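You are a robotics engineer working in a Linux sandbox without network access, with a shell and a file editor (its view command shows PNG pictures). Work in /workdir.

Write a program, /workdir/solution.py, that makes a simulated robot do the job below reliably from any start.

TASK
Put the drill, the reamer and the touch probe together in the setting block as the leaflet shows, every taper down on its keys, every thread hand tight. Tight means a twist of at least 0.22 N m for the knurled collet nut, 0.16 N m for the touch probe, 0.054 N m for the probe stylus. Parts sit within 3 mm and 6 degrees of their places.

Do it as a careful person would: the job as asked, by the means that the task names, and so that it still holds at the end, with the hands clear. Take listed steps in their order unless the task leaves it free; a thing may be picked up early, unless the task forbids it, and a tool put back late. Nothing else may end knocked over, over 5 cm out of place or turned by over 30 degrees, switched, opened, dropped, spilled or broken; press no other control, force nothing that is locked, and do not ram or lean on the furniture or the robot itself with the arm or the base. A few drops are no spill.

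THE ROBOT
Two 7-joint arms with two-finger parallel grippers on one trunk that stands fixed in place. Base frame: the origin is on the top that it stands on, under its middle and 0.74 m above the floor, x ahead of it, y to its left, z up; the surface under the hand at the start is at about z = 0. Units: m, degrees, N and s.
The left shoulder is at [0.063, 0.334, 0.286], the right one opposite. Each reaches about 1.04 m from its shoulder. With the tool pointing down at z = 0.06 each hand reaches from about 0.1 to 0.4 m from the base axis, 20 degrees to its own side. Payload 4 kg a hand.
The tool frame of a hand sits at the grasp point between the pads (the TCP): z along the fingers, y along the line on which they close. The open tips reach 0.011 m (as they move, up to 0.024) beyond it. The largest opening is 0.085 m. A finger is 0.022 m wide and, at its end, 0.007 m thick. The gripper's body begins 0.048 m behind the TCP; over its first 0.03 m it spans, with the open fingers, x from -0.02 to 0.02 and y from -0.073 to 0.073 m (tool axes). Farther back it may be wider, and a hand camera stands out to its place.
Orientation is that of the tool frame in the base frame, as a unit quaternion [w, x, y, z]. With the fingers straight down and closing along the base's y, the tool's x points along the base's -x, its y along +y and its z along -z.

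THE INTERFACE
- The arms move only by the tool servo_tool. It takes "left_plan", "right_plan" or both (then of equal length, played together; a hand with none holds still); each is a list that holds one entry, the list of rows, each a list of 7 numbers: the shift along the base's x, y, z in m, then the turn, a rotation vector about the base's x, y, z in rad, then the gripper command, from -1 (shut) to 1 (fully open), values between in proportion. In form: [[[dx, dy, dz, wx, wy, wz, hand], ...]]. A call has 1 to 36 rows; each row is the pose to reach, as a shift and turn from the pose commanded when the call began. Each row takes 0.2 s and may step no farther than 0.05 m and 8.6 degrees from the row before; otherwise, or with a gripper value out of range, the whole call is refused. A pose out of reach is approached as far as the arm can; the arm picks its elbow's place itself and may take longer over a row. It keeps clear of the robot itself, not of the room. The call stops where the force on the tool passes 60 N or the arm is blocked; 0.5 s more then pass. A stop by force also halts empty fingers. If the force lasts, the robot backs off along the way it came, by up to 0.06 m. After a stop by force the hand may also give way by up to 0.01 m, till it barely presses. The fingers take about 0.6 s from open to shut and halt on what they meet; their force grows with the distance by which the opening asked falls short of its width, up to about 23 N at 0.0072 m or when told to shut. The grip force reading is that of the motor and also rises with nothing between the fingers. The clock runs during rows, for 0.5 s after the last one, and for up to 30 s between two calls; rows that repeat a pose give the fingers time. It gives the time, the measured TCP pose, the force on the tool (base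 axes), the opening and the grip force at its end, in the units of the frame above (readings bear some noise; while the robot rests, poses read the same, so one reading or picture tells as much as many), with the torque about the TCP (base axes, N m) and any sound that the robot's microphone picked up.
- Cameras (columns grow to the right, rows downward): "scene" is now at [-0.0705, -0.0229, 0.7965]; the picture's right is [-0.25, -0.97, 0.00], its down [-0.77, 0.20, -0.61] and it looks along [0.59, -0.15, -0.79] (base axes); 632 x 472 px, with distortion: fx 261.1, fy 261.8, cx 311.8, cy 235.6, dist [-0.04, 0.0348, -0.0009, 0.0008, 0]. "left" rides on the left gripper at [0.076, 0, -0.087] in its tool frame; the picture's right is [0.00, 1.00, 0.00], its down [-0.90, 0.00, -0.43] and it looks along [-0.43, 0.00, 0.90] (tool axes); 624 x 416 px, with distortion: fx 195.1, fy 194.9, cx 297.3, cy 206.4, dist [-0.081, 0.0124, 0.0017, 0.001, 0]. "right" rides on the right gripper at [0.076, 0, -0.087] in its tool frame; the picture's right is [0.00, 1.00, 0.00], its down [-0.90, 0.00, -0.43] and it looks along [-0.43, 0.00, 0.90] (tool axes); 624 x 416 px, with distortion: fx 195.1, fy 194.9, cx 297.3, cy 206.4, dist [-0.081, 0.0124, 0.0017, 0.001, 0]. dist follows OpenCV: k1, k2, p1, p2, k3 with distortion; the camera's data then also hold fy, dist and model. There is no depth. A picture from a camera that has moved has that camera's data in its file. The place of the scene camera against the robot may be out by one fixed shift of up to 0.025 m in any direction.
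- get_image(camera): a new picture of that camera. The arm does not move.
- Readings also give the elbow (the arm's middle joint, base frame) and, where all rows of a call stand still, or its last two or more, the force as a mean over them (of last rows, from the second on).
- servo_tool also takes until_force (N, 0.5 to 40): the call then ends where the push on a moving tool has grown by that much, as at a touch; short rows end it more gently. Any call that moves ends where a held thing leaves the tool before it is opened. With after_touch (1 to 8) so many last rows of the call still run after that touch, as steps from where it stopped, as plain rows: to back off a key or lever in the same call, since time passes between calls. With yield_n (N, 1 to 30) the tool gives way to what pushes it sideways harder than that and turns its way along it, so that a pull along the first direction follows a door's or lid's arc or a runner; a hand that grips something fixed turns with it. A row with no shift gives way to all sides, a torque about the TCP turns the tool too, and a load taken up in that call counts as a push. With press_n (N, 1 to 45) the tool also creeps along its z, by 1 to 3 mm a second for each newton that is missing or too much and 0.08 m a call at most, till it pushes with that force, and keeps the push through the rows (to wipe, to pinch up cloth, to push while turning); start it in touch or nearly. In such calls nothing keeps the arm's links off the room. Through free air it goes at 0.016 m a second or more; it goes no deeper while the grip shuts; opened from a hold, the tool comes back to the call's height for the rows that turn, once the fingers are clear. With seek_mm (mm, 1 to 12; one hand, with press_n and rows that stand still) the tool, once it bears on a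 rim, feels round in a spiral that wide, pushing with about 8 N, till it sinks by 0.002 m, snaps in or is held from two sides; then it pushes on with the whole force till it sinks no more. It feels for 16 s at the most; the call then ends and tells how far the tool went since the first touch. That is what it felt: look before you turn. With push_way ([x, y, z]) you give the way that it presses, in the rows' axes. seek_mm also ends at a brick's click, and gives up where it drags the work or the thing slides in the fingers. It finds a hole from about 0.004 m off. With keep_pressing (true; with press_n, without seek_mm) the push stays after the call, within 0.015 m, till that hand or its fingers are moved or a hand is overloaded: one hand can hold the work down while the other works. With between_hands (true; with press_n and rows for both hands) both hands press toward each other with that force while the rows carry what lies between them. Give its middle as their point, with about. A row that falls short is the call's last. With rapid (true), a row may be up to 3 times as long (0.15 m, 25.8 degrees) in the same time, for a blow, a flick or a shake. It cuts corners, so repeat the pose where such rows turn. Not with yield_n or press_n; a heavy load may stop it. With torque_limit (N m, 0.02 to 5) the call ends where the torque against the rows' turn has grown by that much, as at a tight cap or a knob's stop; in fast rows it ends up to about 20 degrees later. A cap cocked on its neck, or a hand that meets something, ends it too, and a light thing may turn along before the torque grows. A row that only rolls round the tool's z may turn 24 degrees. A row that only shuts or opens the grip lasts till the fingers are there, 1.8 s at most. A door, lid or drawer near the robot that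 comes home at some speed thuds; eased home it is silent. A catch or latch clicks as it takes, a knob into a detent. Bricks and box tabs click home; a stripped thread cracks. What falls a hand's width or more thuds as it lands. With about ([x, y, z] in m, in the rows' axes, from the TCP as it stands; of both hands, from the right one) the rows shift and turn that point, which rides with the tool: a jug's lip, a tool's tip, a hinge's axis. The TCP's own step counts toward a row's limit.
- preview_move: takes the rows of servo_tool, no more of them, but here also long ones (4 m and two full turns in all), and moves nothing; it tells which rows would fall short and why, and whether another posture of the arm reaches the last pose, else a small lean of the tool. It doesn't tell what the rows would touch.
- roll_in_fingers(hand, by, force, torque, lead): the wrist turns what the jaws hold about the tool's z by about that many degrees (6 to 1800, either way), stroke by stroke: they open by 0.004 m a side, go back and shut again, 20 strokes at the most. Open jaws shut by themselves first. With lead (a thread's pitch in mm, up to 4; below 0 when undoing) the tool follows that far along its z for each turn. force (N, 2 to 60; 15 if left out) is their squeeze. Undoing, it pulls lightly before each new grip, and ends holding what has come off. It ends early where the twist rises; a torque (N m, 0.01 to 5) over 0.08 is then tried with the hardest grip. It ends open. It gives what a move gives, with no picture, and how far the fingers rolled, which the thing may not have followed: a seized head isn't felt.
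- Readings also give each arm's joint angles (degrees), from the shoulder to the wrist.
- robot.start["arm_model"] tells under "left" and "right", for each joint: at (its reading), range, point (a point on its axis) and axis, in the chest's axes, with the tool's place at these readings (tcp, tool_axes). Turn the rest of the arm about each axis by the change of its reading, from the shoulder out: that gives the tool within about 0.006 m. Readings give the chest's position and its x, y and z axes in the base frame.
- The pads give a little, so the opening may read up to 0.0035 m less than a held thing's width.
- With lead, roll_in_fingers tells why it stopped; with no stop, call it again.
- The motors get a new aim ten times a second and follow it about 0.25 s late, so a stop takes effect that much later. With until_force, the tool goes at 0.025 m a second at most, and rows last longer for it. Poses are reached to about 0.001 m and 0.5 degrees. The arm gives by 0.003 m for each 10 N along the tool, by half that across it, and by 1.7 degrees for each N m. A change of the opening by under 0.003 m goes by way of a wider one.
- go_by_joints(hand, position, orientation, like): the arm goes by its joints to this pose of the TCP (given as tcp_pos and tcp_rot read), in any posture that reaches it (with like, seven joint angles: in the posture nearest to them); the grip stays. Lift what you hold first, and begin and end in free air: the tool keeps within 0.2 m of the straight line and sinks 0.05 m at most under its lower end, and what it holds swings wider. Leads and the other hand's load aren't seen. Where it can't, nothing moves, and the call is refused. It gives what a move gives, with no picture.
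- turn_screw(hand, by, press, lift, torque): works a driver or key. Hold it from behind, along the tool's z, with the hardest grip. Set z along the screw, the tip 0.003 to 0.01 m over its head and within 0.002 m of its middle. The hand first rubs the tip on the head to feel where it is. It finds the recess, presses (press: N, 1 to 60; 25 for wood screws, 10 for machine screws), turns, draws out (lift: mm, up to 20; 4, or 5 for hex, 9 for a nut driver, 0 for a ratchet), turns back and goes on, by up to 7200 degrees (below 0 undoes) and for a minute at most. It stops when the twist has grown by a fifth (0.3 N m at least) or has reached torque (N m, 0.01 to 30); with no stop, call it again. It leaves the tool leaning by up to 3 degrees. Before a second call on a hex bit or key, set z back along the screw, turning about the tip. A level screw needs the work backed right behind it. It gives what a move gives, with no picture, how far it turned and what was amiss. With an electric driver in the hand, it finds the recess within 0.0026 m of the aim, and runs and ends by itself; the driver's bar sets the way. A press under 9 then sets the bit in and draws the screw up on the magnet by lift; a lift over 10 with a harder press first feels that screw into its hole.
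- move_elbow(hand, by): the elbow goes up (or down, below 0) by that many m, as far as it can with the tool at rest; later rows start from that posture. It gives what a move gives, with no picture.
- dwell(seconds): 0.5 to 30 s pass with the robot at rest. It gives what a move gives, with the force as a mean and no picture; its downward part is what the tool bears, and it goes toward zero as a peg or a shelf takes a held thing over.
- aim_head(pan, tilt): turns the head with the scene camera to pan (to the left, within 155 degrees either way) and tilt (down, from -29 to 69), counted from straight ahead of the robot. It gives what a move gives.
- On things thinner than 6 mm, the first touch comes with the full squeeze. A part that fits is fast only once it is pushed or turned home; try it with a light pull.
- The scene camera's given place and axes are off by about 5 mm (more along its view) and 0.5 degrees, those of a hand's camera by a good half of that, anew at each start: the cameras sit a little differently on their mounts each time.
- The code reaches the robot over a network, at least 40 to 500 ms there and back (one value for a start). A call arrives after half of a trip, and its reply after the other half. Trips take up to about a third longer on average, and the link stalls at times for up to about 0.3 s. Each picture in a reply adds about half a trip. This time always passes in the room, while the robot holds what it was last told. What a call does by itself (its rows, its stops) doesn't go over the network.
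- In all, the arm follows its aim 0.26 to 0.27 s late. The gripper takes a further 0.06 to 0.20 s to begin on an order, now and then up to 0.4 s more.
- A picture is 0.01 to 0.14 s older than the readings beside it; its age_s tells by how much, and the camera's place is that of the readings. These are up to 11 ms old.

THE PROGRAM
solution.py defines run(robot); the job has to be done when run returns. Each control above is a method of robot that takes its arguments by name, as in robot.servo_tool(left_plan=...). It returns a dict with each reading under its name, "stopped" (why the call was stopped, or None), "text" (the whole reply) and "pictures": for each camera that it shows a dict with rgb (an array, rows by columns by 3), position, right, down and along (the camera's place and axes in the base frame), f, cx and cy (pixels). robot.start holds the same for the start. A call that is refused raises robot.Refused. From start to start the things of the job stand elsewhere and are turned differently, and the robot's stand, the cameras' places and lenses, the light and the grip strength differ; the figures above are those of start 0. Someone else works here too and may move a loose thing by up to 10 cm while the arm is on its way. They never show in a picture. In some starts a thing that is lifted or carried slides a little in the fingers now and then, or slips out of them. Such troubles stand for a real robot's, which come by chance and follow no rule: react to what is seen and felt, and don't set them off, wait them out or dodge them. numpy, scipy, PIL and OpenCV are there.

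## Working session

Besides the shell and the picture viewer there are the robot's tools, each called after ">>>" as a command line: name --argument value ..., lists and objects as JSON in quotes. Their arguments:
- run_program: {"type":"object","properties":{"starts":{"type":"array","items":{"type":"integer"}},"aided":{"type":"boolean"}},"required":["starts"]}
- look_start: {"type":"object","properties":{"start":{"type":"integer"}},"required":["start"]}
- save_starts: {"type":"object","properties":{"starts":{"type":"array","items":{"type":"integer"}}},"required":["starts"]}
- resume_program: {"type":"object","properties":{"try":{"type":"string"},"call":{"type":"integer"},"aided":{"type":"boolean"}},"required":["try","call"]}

Start 0 reads:
t: 0.0
left_tcp_pos: [0.4524, -0.0816, 0.2752]
left_tcp_rot: [0.0, 0.0, 1.0, 0.0]
left_force: [0.6, -0.3, -0.5]
left_moment: [0.01, -0.01, -0.02]
left_opening: 0.0852
left_gripper_force: 0.0
left_joint angles: [35.5, 39.6, -23.5, 58.2, 14.8, 84.8, 124.6]
left_elbow: [0.2815, 0.1803, 0.6086]
right_tcp_pos: [0.3898, -0.4403, 0.3286]
right_tcp_rot: [0.001, 0.0, 1.0, 0.0]
right_force: [0.8, 0.2, 0.3]
right_moment: [-0.01, 0.0, 0.02]
right_opening: 0.0854
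right_gripper_force: 0.0
right_joint angles: [34.4, 7.2, 60.6, 98.2, -6.4, 78.2, -152.6]
right_elbow: [0.1134, -0.3039, 0.7039]
chest position: [0.0, 0.0001, 0.2858]
chest axes: [[1.0, -0.0002, 0.0], [0.0002, 1.0, 0.0], [0.0, 0.0, 1.0]]
head pan, tilt: [-14.4, 52.2]
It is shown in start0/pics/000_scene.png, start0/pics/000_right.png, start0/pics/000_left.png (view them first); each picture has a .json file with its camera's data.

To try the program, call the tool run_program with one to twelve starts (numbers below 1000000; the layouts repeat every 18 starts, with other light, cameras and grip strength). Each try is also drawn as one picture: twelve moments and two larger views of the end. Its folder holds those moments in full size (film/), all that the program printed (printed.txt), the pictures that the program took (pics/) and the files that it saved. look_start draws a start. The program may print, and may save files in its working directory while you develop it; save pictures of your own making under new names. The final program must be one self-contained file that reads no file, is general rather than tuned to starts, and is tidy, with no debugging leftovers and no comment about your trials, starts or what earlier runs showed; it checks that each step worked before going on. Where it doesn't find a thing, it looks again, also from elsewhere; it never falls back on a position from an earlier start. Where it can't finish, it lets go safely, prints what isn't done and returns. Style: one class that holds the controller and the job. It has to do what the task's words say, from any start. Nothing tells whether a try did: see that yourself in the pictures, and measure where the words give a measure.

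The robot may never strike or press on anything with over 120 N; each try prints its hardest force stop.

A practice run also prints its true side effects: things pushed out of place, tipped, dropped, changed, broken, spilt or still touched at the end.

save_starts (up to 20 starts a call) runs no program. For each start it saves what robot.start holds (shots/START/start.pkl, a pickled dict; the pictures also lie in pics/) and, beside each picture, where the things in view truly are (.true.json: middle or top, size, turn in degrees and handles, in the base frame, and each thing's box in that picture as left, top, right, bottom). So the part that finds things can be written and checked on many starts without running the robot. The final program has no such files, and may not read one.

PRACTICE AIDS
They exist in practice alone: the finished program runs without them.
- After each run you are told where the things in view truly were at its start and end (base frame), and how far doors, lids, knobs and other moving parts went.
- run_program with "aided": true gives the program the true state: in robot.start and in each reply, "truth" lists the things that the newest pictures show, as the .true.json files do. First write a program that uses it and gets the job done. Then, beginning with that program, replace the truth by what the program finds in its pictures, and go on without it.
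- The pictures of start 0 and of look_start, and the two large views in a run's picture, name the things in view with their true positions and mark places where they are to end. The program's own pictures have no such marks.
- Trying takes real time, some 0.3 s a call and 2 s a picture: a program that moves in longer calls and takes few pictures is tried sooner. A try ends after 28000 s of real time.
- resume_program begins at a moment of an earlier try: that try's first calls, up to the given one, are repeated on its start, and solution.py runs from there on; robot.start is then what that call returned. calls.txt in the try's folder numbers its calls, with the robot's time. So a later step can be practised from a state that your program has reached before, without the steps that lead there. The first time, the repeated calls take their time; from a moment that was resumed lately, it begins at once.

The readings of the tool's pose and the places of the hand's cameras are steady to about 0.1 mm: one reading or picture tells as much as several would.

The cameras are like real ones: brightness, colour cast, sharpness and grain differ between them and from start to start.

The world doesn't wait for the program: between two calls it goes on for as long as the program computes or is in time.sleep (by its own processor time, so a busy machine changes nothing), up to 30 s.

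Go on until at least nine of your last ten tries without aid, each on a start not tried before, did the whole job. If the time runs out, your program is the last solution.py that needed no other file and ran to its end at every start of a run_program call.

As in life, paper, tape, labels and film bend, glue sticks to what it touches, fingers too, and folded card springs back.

```bash
cd /workdir; ls -laR . | head -50; nproc; free -g; python3 -c "import cv2, numpy, scipy; print(cv2.__version__, numpy.__version__, scipy.__version__)"; python3 --version; pip list 2>/dev/null
```

```text
.:
total 16
drwxr-xr-x  4 agent agent 4096 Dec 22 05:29 .
drwxr-xr-x 22 root  root  4096 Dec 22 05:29 ..
drwxr-xr-x  2 agent agent 4096 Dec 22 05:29 pics
drwxr-xr-x  3 agent agent 4096 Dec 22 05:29 start0

./pics:
total 8
drwxr-xr-x 2 agent agent 4096 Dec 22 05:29 .
drwxr-xr-x 4 agent agent 4096 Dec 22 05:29 ..

./start0:
total 12
drwxr-xr-x 3 agent agent 4096 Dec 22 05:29 .
drwxr-xr-x 4 agent agent 4096 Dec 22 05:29 ..
drwxr-xr-x 2 agent agent 4096 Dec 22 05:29 pics

./start0/pics:
total 1124
drwxr-xr-x 2 agent agent   4096 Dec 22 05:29 .
drwxr-xr-x 3 agent agent   4096 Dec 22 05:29 ..
-rw-r--r-- 1 agent agent    268 Jan  1  1970 000_left.json
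-rw-r--r-- 1 agent agent 343018 Jan  1  1970 000_left.png
-rw-r--r-- 1 agent agent    273 Jan  1  1970 000_right.json
-rw-r--r-- 1 agent agent 366943 Jan  1  1970 000_right.png
-rw-r--r-- 1 agent agent    278 Jan  1  1970 000_scene.json
-rw-r--r-- 1 agent agent 415364 Jan  1  1970 000_scene.png
2
               total        used        free      shared  buff/cache   available
Mem:               3           0           3           0           0           3
Swap:              0           0           0
4.12.0 2.3.5 1.16.1
Python 3.13.15
```

View /workdir/start0/pics/000_scene.png

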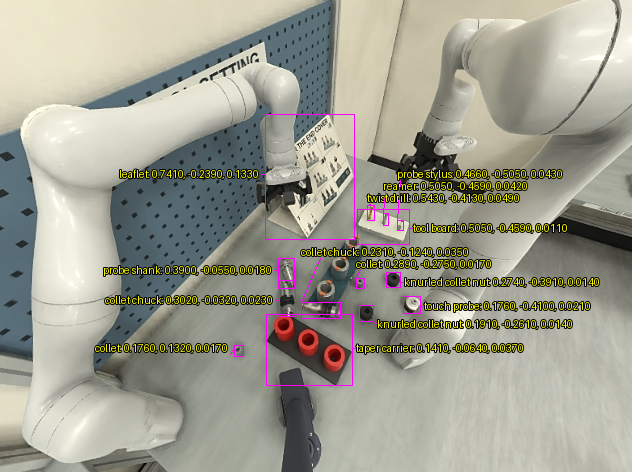

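View /workdir/start0/pics/000_right.png

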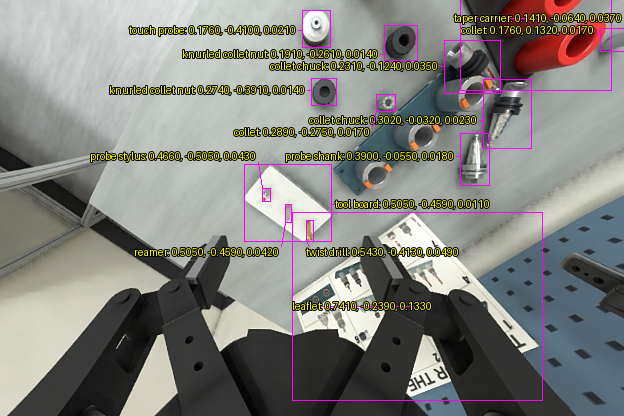

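View /workdir/start0/pics/000_left.png

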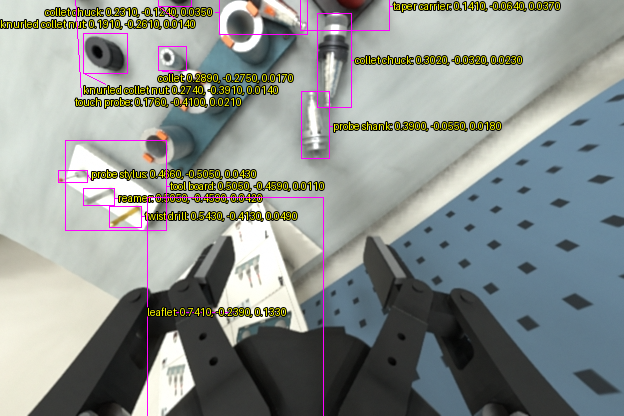

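>>> save_starts --starts '[0,1,2,3,4,5,6,7,8,9,10,11,12,13,14,15,16,17]'

```text
shots/0: start.pkl, pics/000_scene.true.json, pics/000_right.true.json, pics/000_left.true.json
shots/1: start.pkl, pics/000_scene.true.json, pics/000_right.true.json, pics/000_left.true.json
shots/2: start.pkl, pics/000_scene.true.json, pics/000_right.true.json, pics/000_left.true.json
shots/3: start.pkl, pics/000_scene.true.json, pics/000_right.true.json, pics/000_left.true.json
shots/4: start.pkl, pics/000_scene.true.json, pics/000_right.true.json, pics/000_left.true.json
shots/5: start.pkl, pics/000_scene.true.json, pics/000_right.true.json, pics/000_left.true.json
shots/6: start.pkl, pics/000_scene.true.json, pics/000_right.true.json, pics/000_left.true.json
shots/7: start.pkl, pics/000_scene.true.json, pics/000_right.true.json, pics/000_left.true.json
shots/8: start.pkl, pics/000_scene.true.json, pics/000_right.true.json, pics/000_left.true.json
shots/9: start.pkl, pics/000_scene.true.json, pics/000_right.true.json, pics/000_left.true.json
shots/10: start.pkl, pics/000_scene.true.json, pics/000_right.true.json, pics/000_left.true.json
shots/11: start.pkl, pics/000_scene.true.json, pics/000_right.true.json, pics/000_left.true.json
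shots/12: start.pkl, pics/000_scene.true.json, pics/000_right.true.json, pics/000_left.true.json
shots/13: start.pkl, pics/000_scene.true.json, pics/000_right.true.json, pics/000_left.true.json
shots/14: start.pkl, pics/000_scene.true.json, pics/000_right.true.json, pics/000_left.true.json
shots/15: start.pkl, pics/000_scene.true.json, pics/000_right.true.json, pics/000_left.true.json
shots/16: start.pkl, pics/000_scene.true.json, pics/000_right.true.json, pics/000_left.true.json
shots/17: start.pkl, pics/000_scene.true.json, pics/000_right.true.json, pics/000_left.true.json
```

```bash
cd /workdir; cat start0/pics/*.json; ls -R shots | head -40
```

```text
{"position": [0.3765, -0.082, 0.3623], "right": [0.0001, 1.0, 0.0002], "down": [0.9023, -0.0002, 0.431], "along": [0.431, 0.0001, -0.9023], "f": 195.1, "cx": 297.3, "cy": 206.4, "fy": 194.9, "dist": [-0.081, 0.0124, 0.0017, 0.001, 0], "model": "radial", "age_s": 0.09}{"position": [0.3139, -0.4402, 0.4152], "right": [-0.0001, 1.0, -0.0001], "down": [0.9019, 0.0002, 0.4318], "along": [0.4318, -0.0002, -0.9019], "f": 195.1, "cx": 297.3, "cy": 206.4, "fy": 194.9, "dist": [-0.081, 0.0124, 0.0017, 0.001, 0], "model": "radial", "age_s": 0.07}{"position": [-0.0705, -0.0229, 0.7965], "right": [-0.2482, -0.9687, 0.0], "down": [-0.7655, 0.1961, -0.6128], "along": [0.5936, -0.1521, -0.7903], "f": 261.1, "cx": 311.8, "cy": 235.6, "fy": 261.8, "dist": [-0.04, 0.0348, -0.0009, 0.0008, 0], "model": "radial", "age_s": 0.081}shots:
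0
1
10
11
12
13
14
15
16
17
2
3
4
5
6
7
8
9

shots/0:
pics
start.pkl

shots/0/pics:
000_left.json
000_left.png
000_left.true.json
000_right.json
000_right.png
000_right.true.json
000_scene.json
000_scene.png
000_scene.true.json

shots/1:
pics
start.pkl

shots/1/pics:
```

```bash
cd /workdir; cat shots/0/pics/000_scene.true.json; echo; python3 -c "
import pickle
s=pickle.load(open('shots/0/start.pkl','rb'))
for k,v in s.items():
    if k=='pictures':
        for c,p in v.items(): print(c,{a:(b if a!='rgb' else b.shape) for a,b in p.items()})
    else: print(k,':',v)
"
```

```text
{"time_s": 0.0, "things": [{"name": "collet chuck", "centre": [0.302, -0.032, 0.023], "size": [0.046, 0.046, 0.118], "yaw": -89.0, "tilt": 88, "foot_top_z": [-0.01, 0.055], "box": [279, 280, 295, 316]}, {"name": "collet", "centre": [0.289, -0.275, 0.017], "size": [0.025, 0.025, 0.034], "yaw": -30.0, "tilt": 0, "foot_top_z": [0.0, 0.034], "box": [356, 278, 364, 288]}, {"name": "collet chuck", "centre": [0.231, -0.124, 0.035], "size": [0.046, 0.046, 0.118], "yaw": -29.0, "tilt": 89, "foot_top_z": [0.011, 0.059], "box": [301, 302, 340, 318]}, {"name": "collet", "centre": [0.176, 0.132, 0.017], "size": [0.025, 0.025, 0.034], "yaw": -177.0, "tilt": 0, "foot_top_z": [0.0, 0.034], "box": [234, 345, 243, 356]}, {"name": "twist drill", "centre": [0.543, -0.413, 0.049], "size": [0.01, 0.01, 0.089], "yaw": -40.0, "tilt": 0, "foot_top_z": [0.004, 0.093], "box": [367, 205, 374, 220]}, {"name": "reamer", "centre": [0.505, -0.459, 0.042], "size": [0.01, 0.01, 0.076], "yaw": -40.0, "tilt": 0, "foot_top_z": [0.004, 0.08], "box": [383, 213, 388, 225]}, {"name": "probe shank", "centre": [0.39, -0.055, 0.018], "size": [0.046, 0.046, 0.107], "yaw": -174.0, "tilt": 75, "foot_top_z": [-0.017, 0.054], "box": [278, 258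, 294, 288]}, {"name": "knurled collet nut", "centre": [0.191, -0.261, 0.014], "size": [0.043, 0.043, 0.027], "yaw": -123.0, "tilt": 0, "foot_top_z": [0.0, 0.027], "box": [359, 305, 373, 321]}, {"name": "knurled collet nut", "centre": [0.274, -0.391, 0.014], "size": [0.043, 0.043, 0.027], "yaw": -159.0, "tilt": 0, "foot_top_z": [0.0, 0.027], "box": [386, 272, 400, 287]}, {"name": "touch probe", "centre": [0.176, -0.41, 0.021], "size": [0.044, 0.044, 0.042], "yaw": -66.0, "tilt": 0, "foot_top_z": [0.0, 0.042], "box": [403, 296, 420, 313]}, {"name": "probe stylus", "centre": [0.466, -0.505, 0.043], "size": [0.013, 0.013, 0.054], "yaw": -40.0, "tilt": 0, "foot_top_z": [0.016, 0.071], "box": [397, 220, 403, 230]}, {"name": "tool board", "centre": [0.505, -0.459, 0.011], "size": [0.1, 0.18, 0.022], "yaw": -40.0, "tilt": 0, "foot_top_z": [0.0, 0.022], "box": [357, 209, 409, 244]}, {"name": "leaflet", "centre": [0.741, -0.239, 0.133], "size": [0.42, 0.193, 0.265], "yaw": -46.0, "tilt": 0, "foot_top_z": [0.0, 0.265], "box": [265, 114, 354, 239]}, {"name": "taper carrier", "centre": [0.141, -0.064, 0.037], "size": [0.1, 0.23, 0.074], "yaw": -45.0, "tilt": 0, "foot_top_z": [0.0, 0.074], "box": [266, 314, 352, 385]}]}
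stopped : None
text : t: 0.0
left_tcp_pos: [0.4524, -0.0816, 0.2752]
left_tcp_rot: [0.0, 0.0, 1.0, 0.0]
left_force: [0.6, -0.3, -0.5]
left_moment: [0.01, -0.01, -0.02]
left_opening: 0.0852
left_gripper_force: 0.0
left_joint angles: [35.5, 39.6, -23.5, 58.2, 14.8, 84.8, 124.6]
left_elbow: [0.2815, 0.1803, 0.6086]
right_tcp_pos: [0.3898, -0.4403, 0.3286]
right_tcp_rot: [0.001, 0.0, 1.0, 0.0]
right_force: [0.8, 0.2, 0.3]
right_moment: [-0.01, 0.0, 0.02]
right_opening: 0.0854
right_gripper_force: 0.0
right_joint angles: [34.4, 7.2, 60.6, 98.2, -6.4, 78.2, -152.6]
right_elbow: [0.1134, -0.3039, 0.7039]
chest position: [0.0, 0.0001, 0.2858]
chest axes: [[1.0, -0.0002, 0.0], [0.0002, 1.0, 0.0], [0.0, 0.0, 1.0]]
head pan, tilt: [-14.4, 52.2]
t : 0.0
left_tcp_pos : [0.4524, -0.0816, 0.2752]
left_tcp_rot : [0.0, 0.0, 1.0, 0.0]
left_force : [0.6, -0.3, -0.5]
left_moment : [0.01, -0.01, -0.02]
left_opening : 0.0852
left_gripper_force : 0.0
left_joint angles : [35.5, 39.6, -23.5, 58.2, 14.8, 84.8, 124.6]
left_elbow : [0.2815, 0.1803, 0.6086]
right_tcp_pos : [0.3898, -0.4403, 0.3286]
right_tcp_rot : [0.001, 0.0, 1.0, 0.0]
right_force : [0.8, 0.2, 0.3]
right_moment : [-0.01, 0.0, 0.02]
right_opening : 0.0854
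right_gripper_force : 0.0
right_joint angles : [34.4, 7.2, 60.6, 98.2, -6.4, 78.2, -152.6]
right_elbow : [0.1134, -0.3039, 0.7039]
chest position : [0.0, 0.0001, 0.2858]
chest axes : [[1.0, -0.0002, 0.0], [0.0002, 1.0, 0.0], [0.0, 0.0, 1.0]]
head pan, tilt : [-14.4, 52.2]
scene {'position': array([-0.0705, -0.0229,  0.7965]), 'right': array([-0.2482, -0.9687,  0.    ]), 'down': array([-0.7655,  0.1961, -0.6128]), 'along': array([ 0.5936, -0.1521, -0.7903]), 'f': 261.1, 'cx': 311.8, 'cy': 235.6, 'fy': 261.8, 'dist': array([-0.04  ,  0.0348, -0.0009,  0.0008,  0.    ]), 'model': 'radial', 'age_s': 0.081, 'rgb': (472, 632, 3)}
right {'position': array([ 0.3139, -0.4402,  0.4152]), 'right': array([-1.e-04,  1.e+00, -1.e-04]), 'down': array([9.019e-01, 2.000e-04, 4.318e-01]), 'along': array([ 4.318e-01, -2.000e-04, -9.019e-01]), 'f': 195.1, 'cx': 297.3, 'cy': 206.4, 'fy': 194.9, 'dist': array([-0.081 ,  0.0124,  0.0017,  0.001 ,  0.    ]), 'model': 'radial', 'age_s': 0.07, 'rgb': (416, 624, 3)}
left {'position': array([ 0.3765, -0.082 ,  0.3623]), 'right': array([1.e-04, 1.e+00, 2.e-04]), 'down': array([ 9.023e-01, -2.000e-04,  4.310e-01]), 'along': array([ 4.310e-01,  1.000e-04, -9.023e-01]), 'f': 195.1, 'cx': 297.3, 'cy': 206.4, 'fy': 194.9, 'dist': array([-0.081 ,  0.0124,  0.0017,  0.001 ,  0.    ]), 'model': 'radial', 'age_s': 0.09, 'rgb': (416, 624, 3)}
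arm_model : {'left': {'at': [35.51, 39.62, -23.54, 58.19, 14.82, 84.8, 124.57], 'range': [[-175.0, 175.0], [-126.0, 126.0], [-175.0, 175.0], [2.0, 145.0], [-175.0, 175.0], [-117.0, 117.0], [-175.0, 175.0]], 'point': [[0.06, 0.33, -0.1283], [0.0631, 0.3344, 0.0], [0.176, 0.2616, 0.1621], [0.2802, 0.1801, 0.3258], [0.393, 0.0055, 0.3085], [0.4527, -0.0814, 0.2989], [0.4525, -0.0815, 0.1314]], 'axis': [[0.0, 0.0, -1.0], [0.5809, 0.814, 0.0], [0.519, -0.3704, 0.7703], [0.783, 0.5675, -0.2547], [0.5649, -0.8201, -0.0907], [0.8235, 0.5673, 0.0], [0.0, 0.0, -1.0]], 'slides': [False, False, False, False, False, False, False], 'tcp': [0.4525, -0.0815, -0.0106], 'tool_axes': [[-1.0, 0.0002, 0.0], [0.0002, 1.0, 0.0], [0.0, 0.0, -1.0]]}, 'right': {'at': [34.36, 7.24, 60.65, 98.21, -6.43, 78.23, -152.6], 'range': [[-175.0, 175.0], [-126.0, 126.0], [-175.0, 175.0], [2.0, 145.0], [-175.0, 175.0], [-117.0, 117.0], [-175.0, 175.0]], 'point': [[0.06, -0.33, -0.1283], [0.063, -0.3344, 0.0], [0.0885, -0.3247, 0.2087], [0.1132, -0.3041, 0.4167], [0.2972, -0.3923, 0.3738], [0.3894, -0.4399, 0.3523], [0.3896, -0.4399, 0.1849]], 'axis': [[0.0, 0.0, 1.0], [-0.5644, 0.8255, 0.0], [-0.1041, -0.0711, -0.992], [0.4371, 0.8927, -0.1099], [-0.8694, 0.4507, 0.2027], [0.4602, 0.8878, -0.0002], [-0.001, 0.0007, 1.0]], 'slides': [False, False, False, False, False, False, False], 'tcp': [0.3898, -0.44, 0.0428], 'tool_axes': [[-1.0, 0.0, -0.001], [0.0, 1.0, -0.0007], [0.001, -0.0007, -1.0]]}}
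```

```bash
cd /workdir; mkdir -p view; python3 -c "
import cv2, numpy as np
for g in range(3):
    ims=[]
    for i in range(6):
        im=cv2.imread(f'shots/{g*6+i}/pics/000_scene.png'); im=cv2.resize(im,(632,472)); cv2.putText(im,str(g*6+i),(5,25),0,1,(0,0,255),2); ims.append(im)
    cv2.imwrite(f'view/sc{g}.png',np.vstack([np.hstack(ims[:3]),np.hstack(ims[3:])]))
"
```

```text
(no output)
```

View /workdir/view/sc0.png

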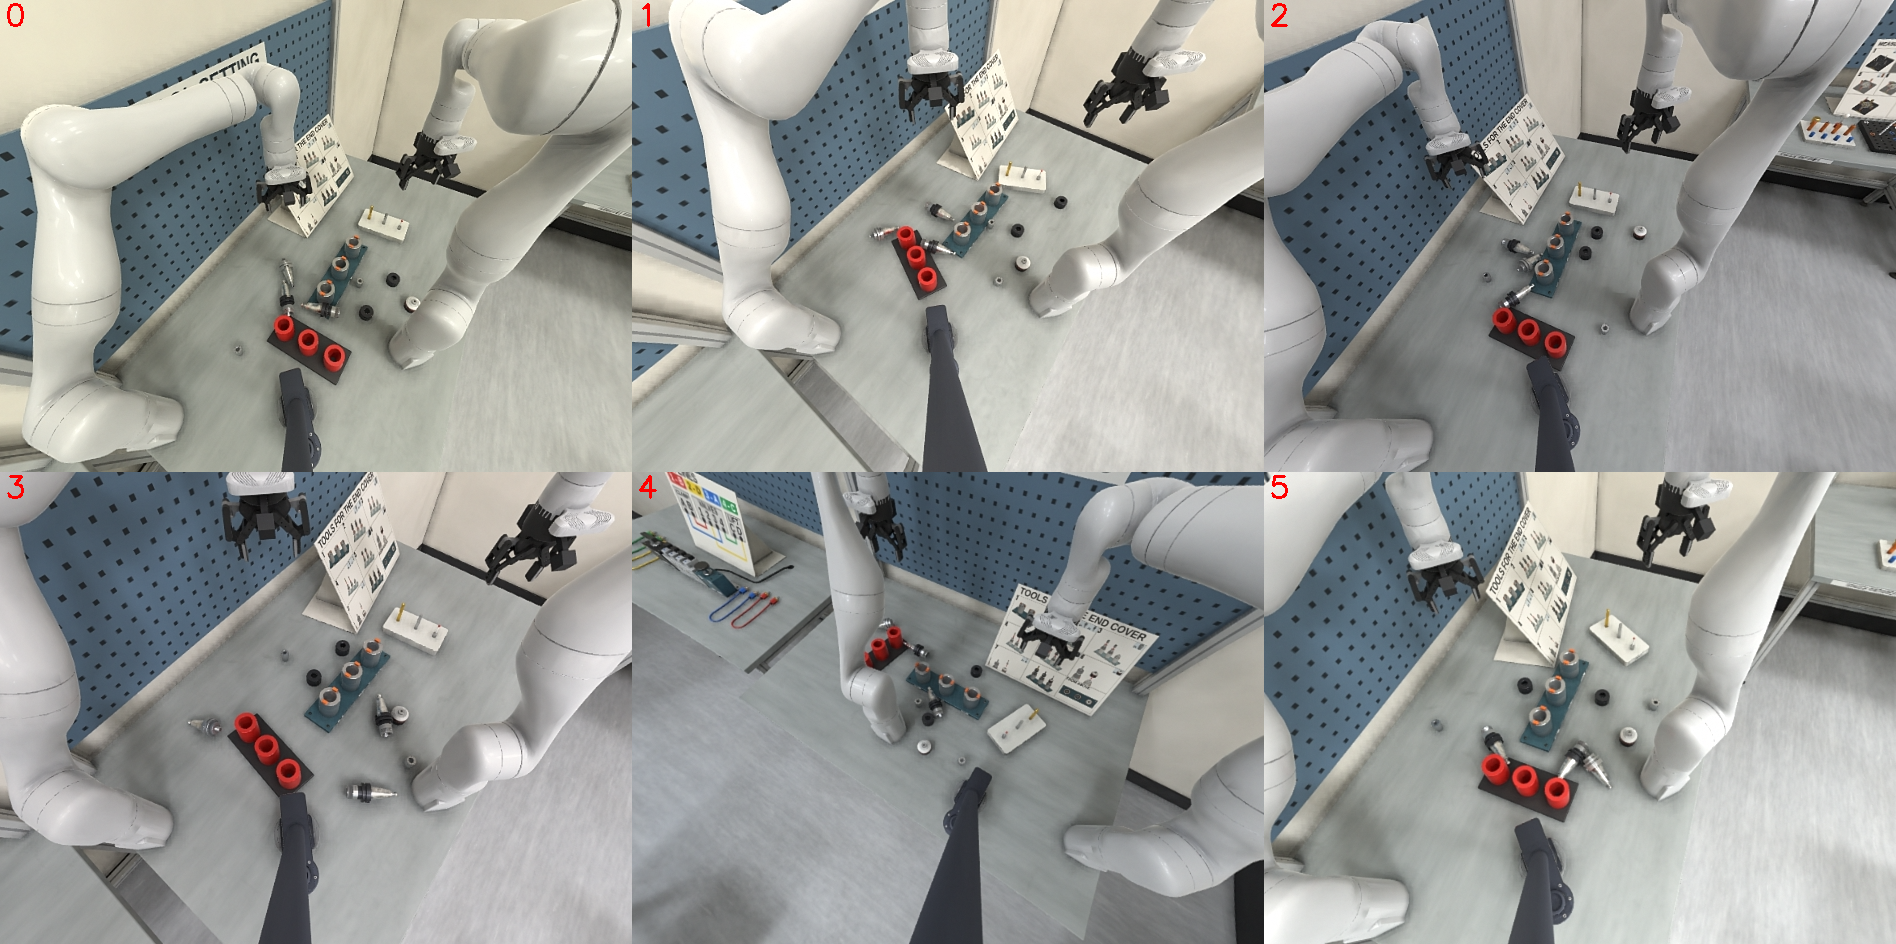

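View /workdir/view/sc1.png

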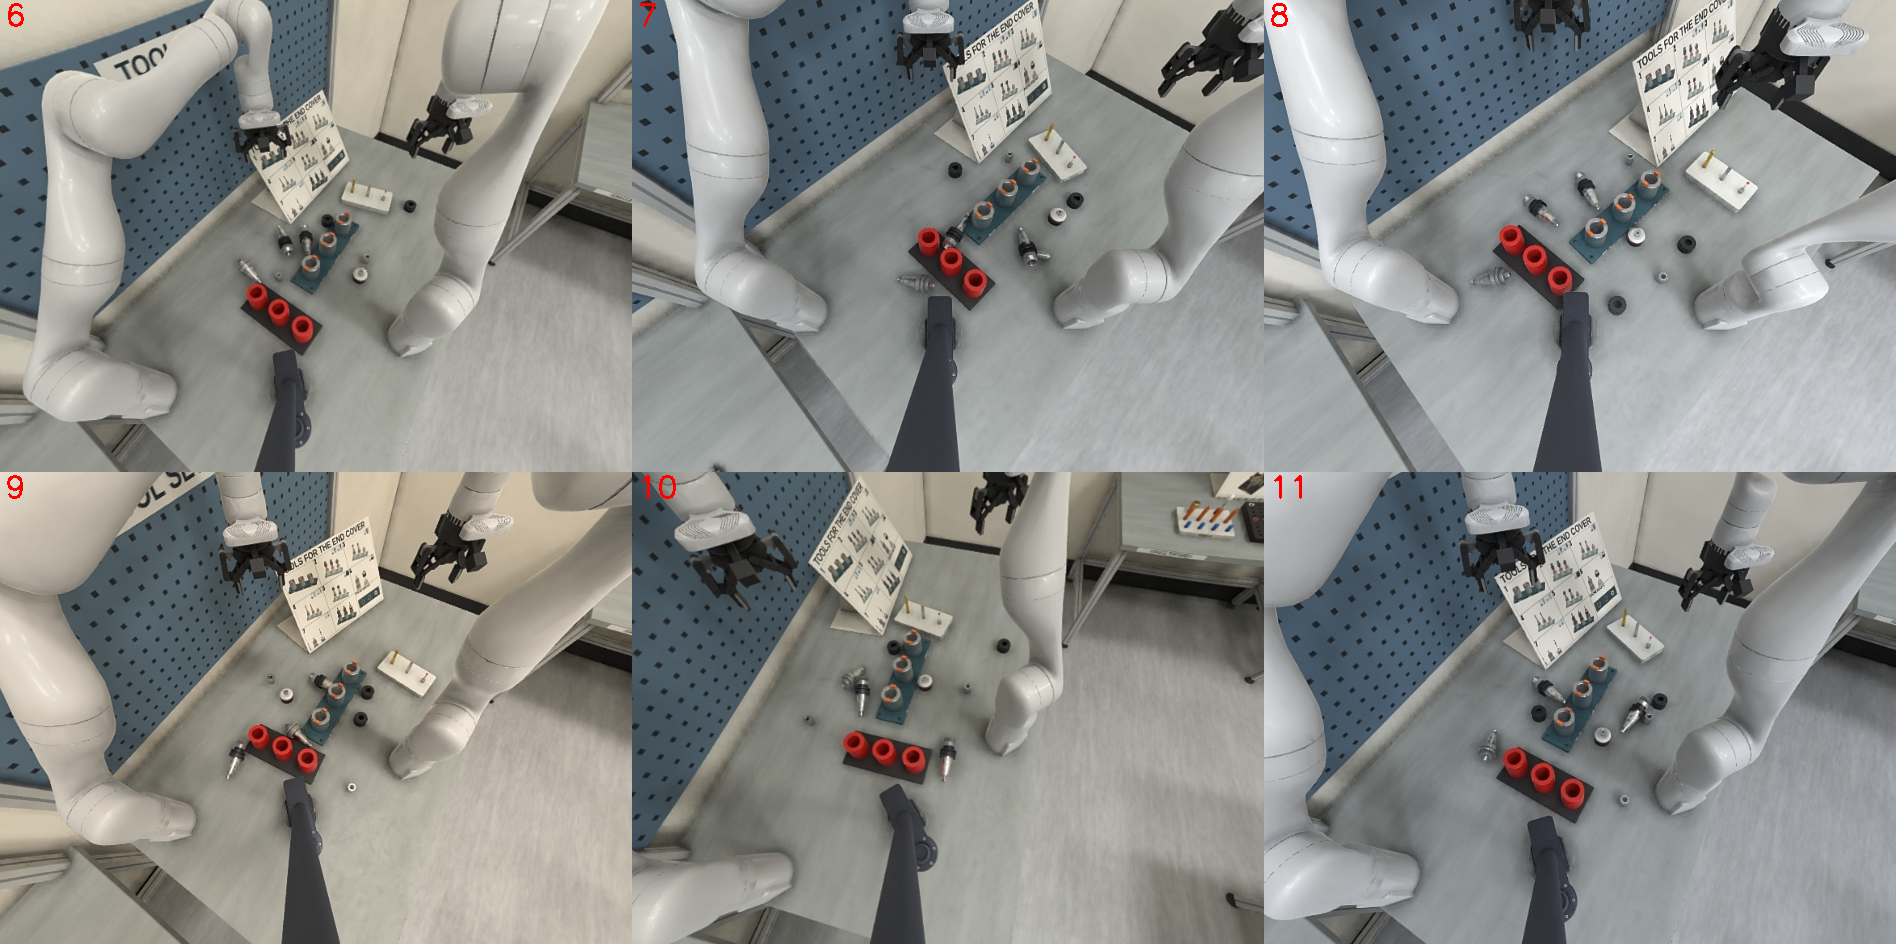

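View /workdir/view/sc2.png

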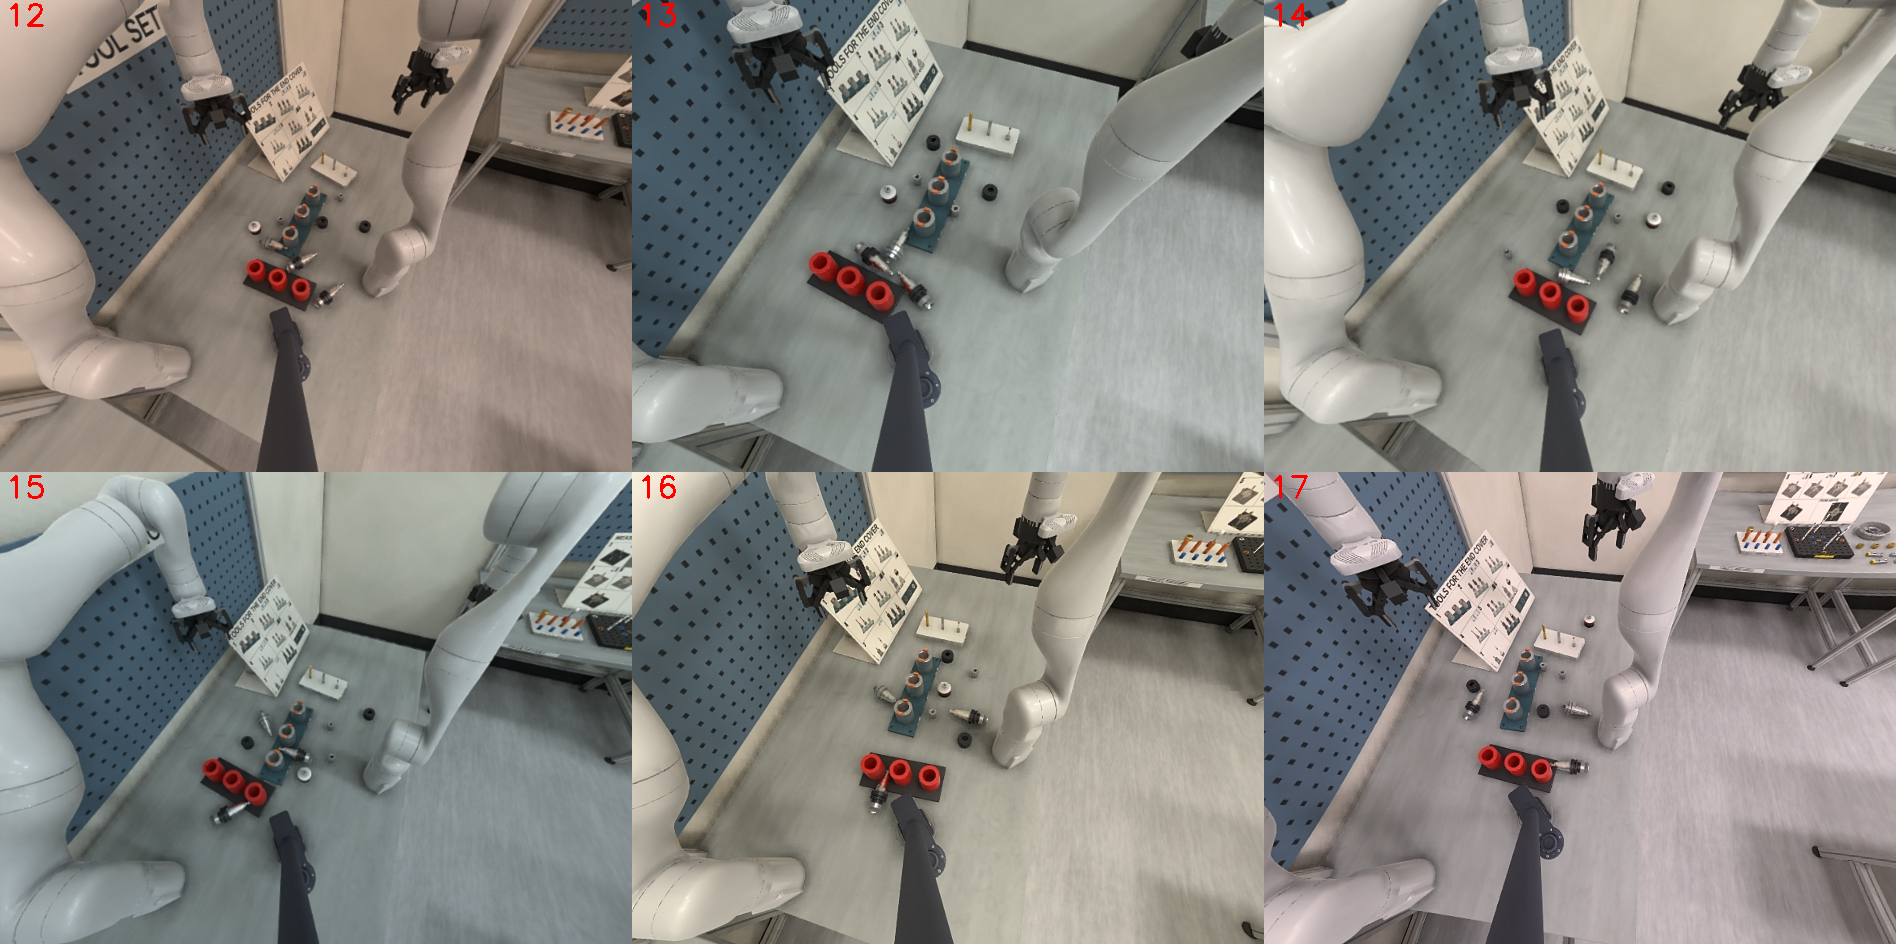

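```bash
cd /workdir; python3 -c "
import json,pickle
for i in range(18):
    seen={}
    for c in ['scene','left','right']:
        for t in json.load(open(f'shots/{i}/pics/000_{c}.true.json'))['things']:
            seen[(t['name'],tuple(t.get('centre',t.get('top',()))))]=t
    s=pickle.load(open(f'shots/{i}/start.pkl','rb'))
    print('---',i,'L',s['left_tcp_pos'],'R',s['right_tcp_pos'],'head',s['head pan, tilt'], 'cam',s['pictures']['scene']['position'], s['pictures']['scene']['f'],s['pictures']['left']['f'],s['pictures']['left']['rgb'].shape, s['chest position'])
    print('; '.join(f\"{k[0].split()[-1][:6]} {k[1][0]:.3f},{k[1][1]:.3f},{k[1][2]:.3f} y{t['yaw']:.0f}\"+(f\" t{t['tilt']}\" if t['tilt'] else '') for k,t in sorted(seen.items())))
"
```

```text
--- 0 L [0.4524, -0.0816, 0.2752] R [0.3898, -0.4403, 0.3286] head [-14.4, 52.2] cam [-0.0705 -0.0229  0.7965] 261.1 195.1 (416, 624, 3) [0.0, 0.0001, 0.2858]
collet 0.176,0.132,0.017 y-177; collet 0.289,-0.275,0.017 y-30; chuck 0.231,-0.124,0.035 y-29 t89; chuck 0.302,-0.032,0.023 y-89 t88; nut 0.191,-0.261,0.014 y-123; nut 0.274,-0.391,0.014 y-159; leafle 0.741,-0.239,0.133 y-46; shank 0.390,-0.055,0.018 y-174 t75; stylus 0.466,-0.505,0.043 y-40; reamer 0.505,-0.459,0.042 y-40; carrie 0.141,-0.064,0.037 y-45; board 0.505,-0.459,0.011 y-40; probe 0.176,-0.410,0.021 y-66; drill 0.543,-0.413,0.049 y-40
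--- 1 L [0.4568, -0.0536, 0.382] R [0.3853, -0.4687, 0.3772] head [-8.5, 61.2] cam [-0.0818 -0.0116  0.783 ] 254.8 195.1 (416, 624, 3) [-0.0001, -0.0, 0.2859]
collet 0.138,-0.202,0.017 y2; collet 0.344,-0.229,0.017 y-37; chuck 0.279,-0.034,0.022 y151 t82; chuck 0.418,-0.060,0.023 y138 t89; nut 0.309,-0.315,0.014 y99; nut 0.400,-0.509,0.014 y89; shank 0.371,0.140,0.018 y-69 t75; stylus 0.513,-0.456,0.043 y-19; reamer 0.533,-0.399,0.042 y-19; carrie 0.246,0.039,0.037 y-71; board 0.532,-0.399,0.011 y-19; probe 0.186,-0.295,0.021 y-110; drill 0.552,-0.342,0.049 y-19
--- 2 L [0.5431, -0.0073, 0.2871] R [0.3818, -0.4582, 0.3535] head [-26.8, 54.8] cam [-0.0807 -0.04    0.7923] 268.4 195.1 (416, 624, 3) [0.0002, -0.0001, 0.2858]
collet 0.080,-0.201,0.017 y-78; collet 0.391,0.051,0.017 y112; chuck 0.286,-0.015,0.023 y-168 t88; chuck 0.450,-0.078,0.023 y130 t90; nut 0.332,-0.274,0.014 y128; nut 0.389,-0.350,0.014 y171; leafle 0.763,-0.218,0.133 y-47; shank 0.381,-0.093,0.018 y-70 t75; stylus 0.489,-0.463,0.043 y-43; reamer 0.530,-0.419,0.042 y-43; board 0.530,-0.419,0.011 y-43; probe 0.318,-0.485,0.021 y-48; drill 0.572,-0.375,0.049 y-43
--- 3 L [0.4596, -0.0112, 0.3821] R [0.4267, -0.5169, 0.302] head [-7.1, 62.7] cam [-0.0841 -0.0094  0.7809] 314.9 195.1 (416, 624, 3) [0.0002, -0.0001, 0.2859]
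collet 0.131,-0.292,0.017 y32; collet 0.492,-0.015,0.017 y20; chuck 0.069,-0.183,0.023 y170 t89; chuck 0.268,-0.255,0.023 y87 t90; nut 0.408,-0.090,0.014 y-73; nut 0.502,-0.188,0.014 y-132; shank 0.294,0.214,0.019 y-26 t74; stylus 0.506,-0.471,0.043 y-39; reamer 0.544,-0.424,0.042 y-39; carrie 0.198,0.051,0.037 y-55; board 0.544,-0.424,0.011 y-39; probe 0.261,-0.300,0.021 y-116; drill 0.581,-0.378,0.049 y-39
--- 4 L [0.4583, 0.5723, 0.3185] R [0.3758, 0.0193, 0.2745] head [31.2, 64.0] cam [-0.0964  0.0386  0.7792] 242.3 195.1 (416, 624, 3) [0.0001, -0.0001, 0.2858]
collet 0.084,0.073,0.017 y-156; collet 0.184,0.305,0.017 y-160; chuck 0.217,0.260,0.023 y-39 t89; chuck 0.376,0.449,0.023 y-2 t89; nut 0.152,0.244,0.014 y-30; nut 0.413,0.194,0.014 y142; leafle 0.557,-0.029,0.133 y-90; shank 0.412,0.638,0.019 y18 t74; stylus 0.225,-0.006,0.043 y-115; reamer 0.279,-0.031,0.042 y-115; carrie 0.290,0.553,0.037 y-101; board 0.279,-0.031,0.011 y-115; probe 0.062,0.199,0.021 y-52; drill 0.334,-0.056,0.049 y-115
--- 5 L [0.5429, -0.0258, 0.2853] R [0.4093, -0.4767, 0.3536] head [-24.2, 59.1] cam [-0.085  -0.0337  0.7859] 324.2 195.1 (416, 624, 3) [0.0001, 0.0, 0.2858]
collet 0.242,-0.424,0.017 y-90; collet 0.426,0.139,0.017 y-26; chuck 0.183,-0.146,0.023 y-149 t90; chuck 0.300,0.010,0.023 y-79 t89; nut 0.327,-0.305,0.014 y59; nut 0.455,-0.121,0.014 y155; leafle 0.716,-0.261,0.133 y-34; shank 0.138,-0.199,0.019 y104 t74; stylus 0.443,-0.464,0.043 y-76; reamer 0.501,-0.450,0.042 y-76; carrie 0.177,-0.028,0.037 y-45; board 0.501,-0.450,0.011 y-76; probe 0.188,-0.312,0.021 y21; drill 0.560,-0.436,0.049 y-76
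--- 6 L [0.542, -0.0387, 0.2934] R [0.4271, -0.459, 0.335] head [-11.9, 55.4] cam [-0.074  -0.0181  0.7913] 274.8 195.1 (416, 624, 3) [-0.0002, -0.0001, 0.2857]
collet 0.311,-0.016,0.017 y-16; collet 0.317,-0.303,0.017 y-2; chuck 0.421,-0.126,0.022 y-56 t86; chuck 0.447,-0.052,0.023 y-82 t89; nut 0.498,-0.217,0.014 y-48; nut 0.501,-0.537,0.014 y-96; leafle 0.730,-0.173,0.133 y-47; shank 0.351,0.071,0.019 y125 t74; stylus 0.545,-0.444,0.043 y-31; reamer 0.576,-0.393,0.042 y-31; carrie 0.191,-0.002,0.037 y-47; board 0.576,-0.393,0.011 y-31; probe 0.265,-0.265,0.021 y-165; drill 0.608,-0.342,0.049 y-31
--- 7 L [0.5433, 0.0134, 0.2952] R [0.4537, -0.5268, 0.3225] head [-0.3, 65.1] cam [-8.740e-02 -3.000e-04  7.778e-01] 305.5 195.1 (416, 624, 3) [0.0002, 0.0001, 0.2858]
collet 0.206,-0.278,0.011 y-20 t83; collet 0.531,-0.216,0.017 y-141; chuck 0.232,-0.232,0.020 y5 t75; chuck 0.276,-0.049,0.024 y-122 t91; nut 0.374,-0.396,0.014 y-47; nut 0.486,-0.048,0.014 y-144; leafle 0.737,-0.192,0.133 y-42; shank 0.132,0.064,0.019 y-15 t74; stylus 0.489,-0.396,0.043 y-63; reamer 0.543,-0.369,0.042 y-63; board 0.543,-0.369,0.011 y-63; probe 0.320,-0.332,0.021 y171; drill 0.596,-0.342,0.049 y-63
--- 8 L [0.5405, 0.0551, 0.3261] R [0.3525, -0.2955, 0.3612] head [1.2, 67.0] cam [-0.0906  0.0015  0.7755] 317.3 195.1 (416, 624, 3) [-0.0001, -0.0001, 0.2859]
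collet 0.132,-0.209,0.017 y85; collet 0.483,-0.146,0.017 y-106; chuck 0.306,0.095,0.023 y138 t89; chuck 0.368,-0.029,0.023 y119 t88; nut 0.065,-0.098,0.014 y-43; nut 0.225,-0.282,0.014 y-156; leafle 0.685,-0.302,0.133 y-43; shank 0.123,0.211,0.019 y14 t74; stylus 0.378,-0.445,0.043 y-43; reamer 0.419,-0.401,0.042 y-43; board 0.419,-0.401,0.011 y-43; probe 0.242,-0.152,0.021 y-135; drill 0.460,-0.356,0.049 y-43
--- 9 L [0.4592, -0.0255, 0.3681] R [0.3933, -0.4385, 0.3539] head [-14.2, 63.4] cam [-0.0869 -0.0185  0.7799] 265.1 195.1 (416, 624, 3) [0.0, -0.0, 0.2858]
collet 0.026,-0.151,0.017 y-178; collet 0.439,0.003,0.017 y164; chuck 0.186,0.155,0.023 y60 t89; chuck 0.373,-0.171,0.024 y135 t93; nut 0.223,-0.246,0.014 y8; nut 0.311,-0.301,0.014 y-38; leafle 0.706,-0.291,0.133 y-61; shank 0.216,-0.043,0.023 y124 t89; stylus 0.301,-0.491,0.043 y-54; reamer 0.349,-0.456,0.042 y-54; carrie 0.178,0.011,0.037 y-41; board 0.349,-0.456,0.011 y-54; probe 0.364,-0.035,0.021 y-174; drill 0.398,-0.420,0.049 y-54
--- 10 L [0.4594, 0.0182, 0.3722] R [0.4788, -0.5425, 0.3179] head [-30.8, 64.6] cam [-0.097  -0.0376  0.7783] 282.3 195.1 (416, 624, 3) [0.0002, 0.0002, 0.2858]
collet 0.237,-0.328,0.017 y36; collet 0.383,0.120,0.017 y120; chuck 0.082,-0.162,0.023 y51 t89; chuck 0.375,-0.044,0.021 y-92 t74; nut 0.313,-0.521,0.014 y92; nut 0.493,-0.207,0.014 y69; shank 0.454,-0.051,0.019 y-141 t74; stylus 0.497,-0.384,0.043 y-55; reamer 0.547,-0.350,0.042 y-55; carrie 0.177,-0.028,0.037 y-45; board 0.547,-0.350,0.011 y-55; probe 0.322,-0.229,0.021 y41; drill 0.596,-0.315,0.049 y-55
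--- 11 L [0.4568, -0.0522, 0.382] R [0.3983, -0.4842, 0.2839] head [-16.6, 59.0] cam [-0.081  -0.0236  0.7861] 312.6 195.1 (416, 624, 3) [0.0, 0.0, 0.2858]
collet 0.075,-0.201,0.017 y-151; collet 0.268,-0.346,0.017 y-100; chuck 0.289,-0.313,0.020 y-55 t75; chuck 0.432,-0.106,0.023 y-54 t88; nut 0.315,-0.403,0.014 y-137; nut 0.373,-0.059,0.014 y-44; leafle 0.724,-0.232,0.133 y-55; shank 0.311,0.087,0.019 y-111 t74; stylus 0.510,-0.447,0.043 y-70; reamer 0.566,-0.427,0.042 y-70; board 0.566,-0.427,0.011 y-70; probe 0.253,-0.207,0.021 y-171; drill 0.622,-0.406,0.049 y-70
--- 12 L [0.4595, -0.0201, 0.382] R [0.4173, -0.5512, 0.3639] head [-22.2, 60.7] cam [-0.0861 -0.0302  0.7836] 240.1 195.1 (416, 624, 3) [-0.0, 0.0001, 0.2858]
collet 0.404,-0.109,0.017 y-14; collet 0.421,-0.368,0.017 y139; chuck 0.077,-0.167,0.023 y-164 t89; chuck 0.218,-0.125,0.023 y-173 t89; nut 0.266,-0.396,0.014 y167; nut 0.342,-0.254,0.014 y79; shank 0.314,-0.052,0.025 y141 t94; stylus 0.516,-0.434,0.043 y-59; reamer 0.568,-0.403,0.042 y-59; board 0.568,-0.403,0.011 y-59; probe 0.411,-0.010,0.021 y48; drill 0.619,-0.372,0.049 y-59
--- 13 L [0.4599, -0.0033, 0.3652] R [0.1646, -0.6537, 0.3236] head [-24.7, 65.0] cam [-0.094  -0.0304  0.7779] 321.9 195.1 (416, 624, 3) [0.0002, 0.0001, 0.2858]
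collet 0.285,-0.247,0.017 y-40; collet 0.422,-0.192,0.017 y-93; chuck 0.131,-0.061,0.023 y-72 t89; chuck 0.240,-0.002,0.023 y120 t88; nut 0.302,-0.362,0.014 y-162; nut 0.531,-0.290,0.014 y49; leafle 0.719,-0.228,0.133 y-46; shank 0.255,-0.070,0.023 y-142 t92; stylus 0.443,-0.497,0.043 y-43; reamer 0.484,-0.453,0.042 y-43; carrie 0.204,0.066,0.037 y-51; probe 0.412,-0.102,0.021 y-159; drill 0.524,-0.409,0.049 y-43
--- 14 L [0.4548, -0.0668, 0.382] R [0.4067, -0.6331, 0.2751] head [-18.2, 59.5] cam [-0.0823 -0.0255  0.7854] 288.4 195.1 (416, 624, 3) [-0.0002, -0.0001, 0.2856]
collet 0.347,0.060,0.017 y171; collet 0.364,-0.298,0.017 y-32; chuck 0.122,-0.242,0.023 y-136 t89; chuck 0.232,-0.204,0.023 y48 t89; nut 0.430,-0.512,0.014 y-119; nut 0.468,-0.146,0.014 y-88; shank 0.216,-0.098,0.019 y137 t74; stylus 0.517,-0.408,0.043 y-46; reamer 0.560,-0.366,0.042 y-46; board 0.560,-0.366,0.011 y-46; probe 0.323,-0.403,0.021 y-83; drill 0.603,-0.324,0.049 y-46
--- 15 L [0.5434, 0.0048, 0.3127] R [0.2803, -0.7397, 0.2984] head [-25.0, 56.4] cam [-0.0817 -0.0365  0.7899] 239.5 195.1 (416, 624, 3) [0.0001, 0.0001, 0.2858]
collet 0.179,-0.223,0.017 y110; collet 0.291,-0.277,0.017 y50; chuck 0.155,0.128,0.023 y-177 t90; chuck 0.243,-0.118,0.026 y-43 t98; nut 0.278,-0.436,0.014 y-33; nut 0.357,0.018,0.014 y135; leafle 0.725,-0.219,0.133 y-43; shank 0.401,-0.067,0.019 y90 t74; stylus 0.436,-0.380,0.043 y-52; reamer 0.483,-0.343,0.042 y-52; carrie 0.229,0.092,0.037 y-52; probe 0.167,-0.118,0.021 y177; drill 0.530,-0.306,0.049 y-52
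--- 16 L [0.4532, -0.0762, 0.3546] R [0.3841, -0.5427, 0.3108] head [-29.4, 61.3] cam [-0.0913 -0.0387  0.7828] 276.1 195.1 (416, 624, 3) [0.0001, -0.0001, 0.2857]
collet 0.273,-0.195,0.017 y153; collet 0.341,-0.393,0.017 y3; chuck 0.134,0.041,0.023 y-135 t88; chuck 0.211,-0.287,0.023 y-46 t89; nut 0.151,-0.236,0.014 y157; nut 0.453,-0.351,0.014 y-40; leafle 0.758,-0.220,0.133 y-49; shank 0.405,-0.095,0.023 y115 t89; stylus 0.528,-0.440,0.043 y-45; reamer 0.570,-0.398,0.042 y-45; board 0.570,-0.398,0.011 y-45; probe 0.335,-0.271,0.021 y47; drill 0.613,-0.356,0.049 y-45
--- 17 L [0.4585, -0.033, 0.3822] R [0.3803, -0.525, 0.3821] head [-36.5, 63.0] cam [-0.0989 -0.0452  0.7804] 248.5 195.1 (416, 624, 3) [0.0, 0.0001, 0.2857]
collet 0.340,-0.334,0.017 y-146; collet 0.409,-0.297,0.017 y-27; chuck 0.056,-0.156,0.023 y-42 t89; chuck 0.420,-0.025,0.023 y39 t88; nut 0.261,-0.198,0.014 y-42; nut 0.495,-0.052,0.014 y-144; leafle 0.708,-0.259,0.133 y-52; shank 0.194,-0.289,0.019 y133 t74; stylus 0.419,-0.446,0.043 y-56; reamer 0.469,-0.412,0.042 y-56; board 0.469,-0.412,0.011 y-56; probe 0.492,-0.580,0.021 y-90; drill 0.518,-0.378,0.049 y-56
```

>>> look_start --start 4

```text
t: 0.0
left_tcp_pos: [0.4583, 0.5723, 0.3185]
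left_tcp_rot: [0.0, 0.0, 1.0, 0.0]
left_force: [0.1, -0.3, 0.2]
left_moment: [-0.01, 0.02, -0.09]
left_opening: 0.0851
left_gripper_force: 0.0
left_joint angles: [-8.5, 23.5, 35.7, 78.1, -13.6, 82.6, -136.3]
left_elbow: [0.2292, 0.3628, 0.6679]
right_tcp_pos: [0.3758, 0.0193, 0.2745]
right_tcp_rot: [0.0, 0.0, 1.0, 0.0]
right_force: [-0.1, 0.0, -0.7]
right_moment: [-0.01, -0.02, -0.02]
right_opening: 0.0852
right_gripper_force: 0.1
right_joint angles: [47.6, 23.7, -0.2, 82.4, 0.1, 73.9, 132.2]
right_elbow: [0.179, -0.2092, 0.6703]
chest position: [0.0001, -0.0001, 0.2858]
chest axes: [[1.0, 0.0, 0.0], [0.0, 1.0, 0.0], [0.0, 0.0, 1.0]]
head pan, tilt: [31.2, 64.0]
pictures: runs/002_start4/pics/000_scene.png, runs/002_start4/pics/000_right.png, runs/002_start4/pics/000_left.png
```

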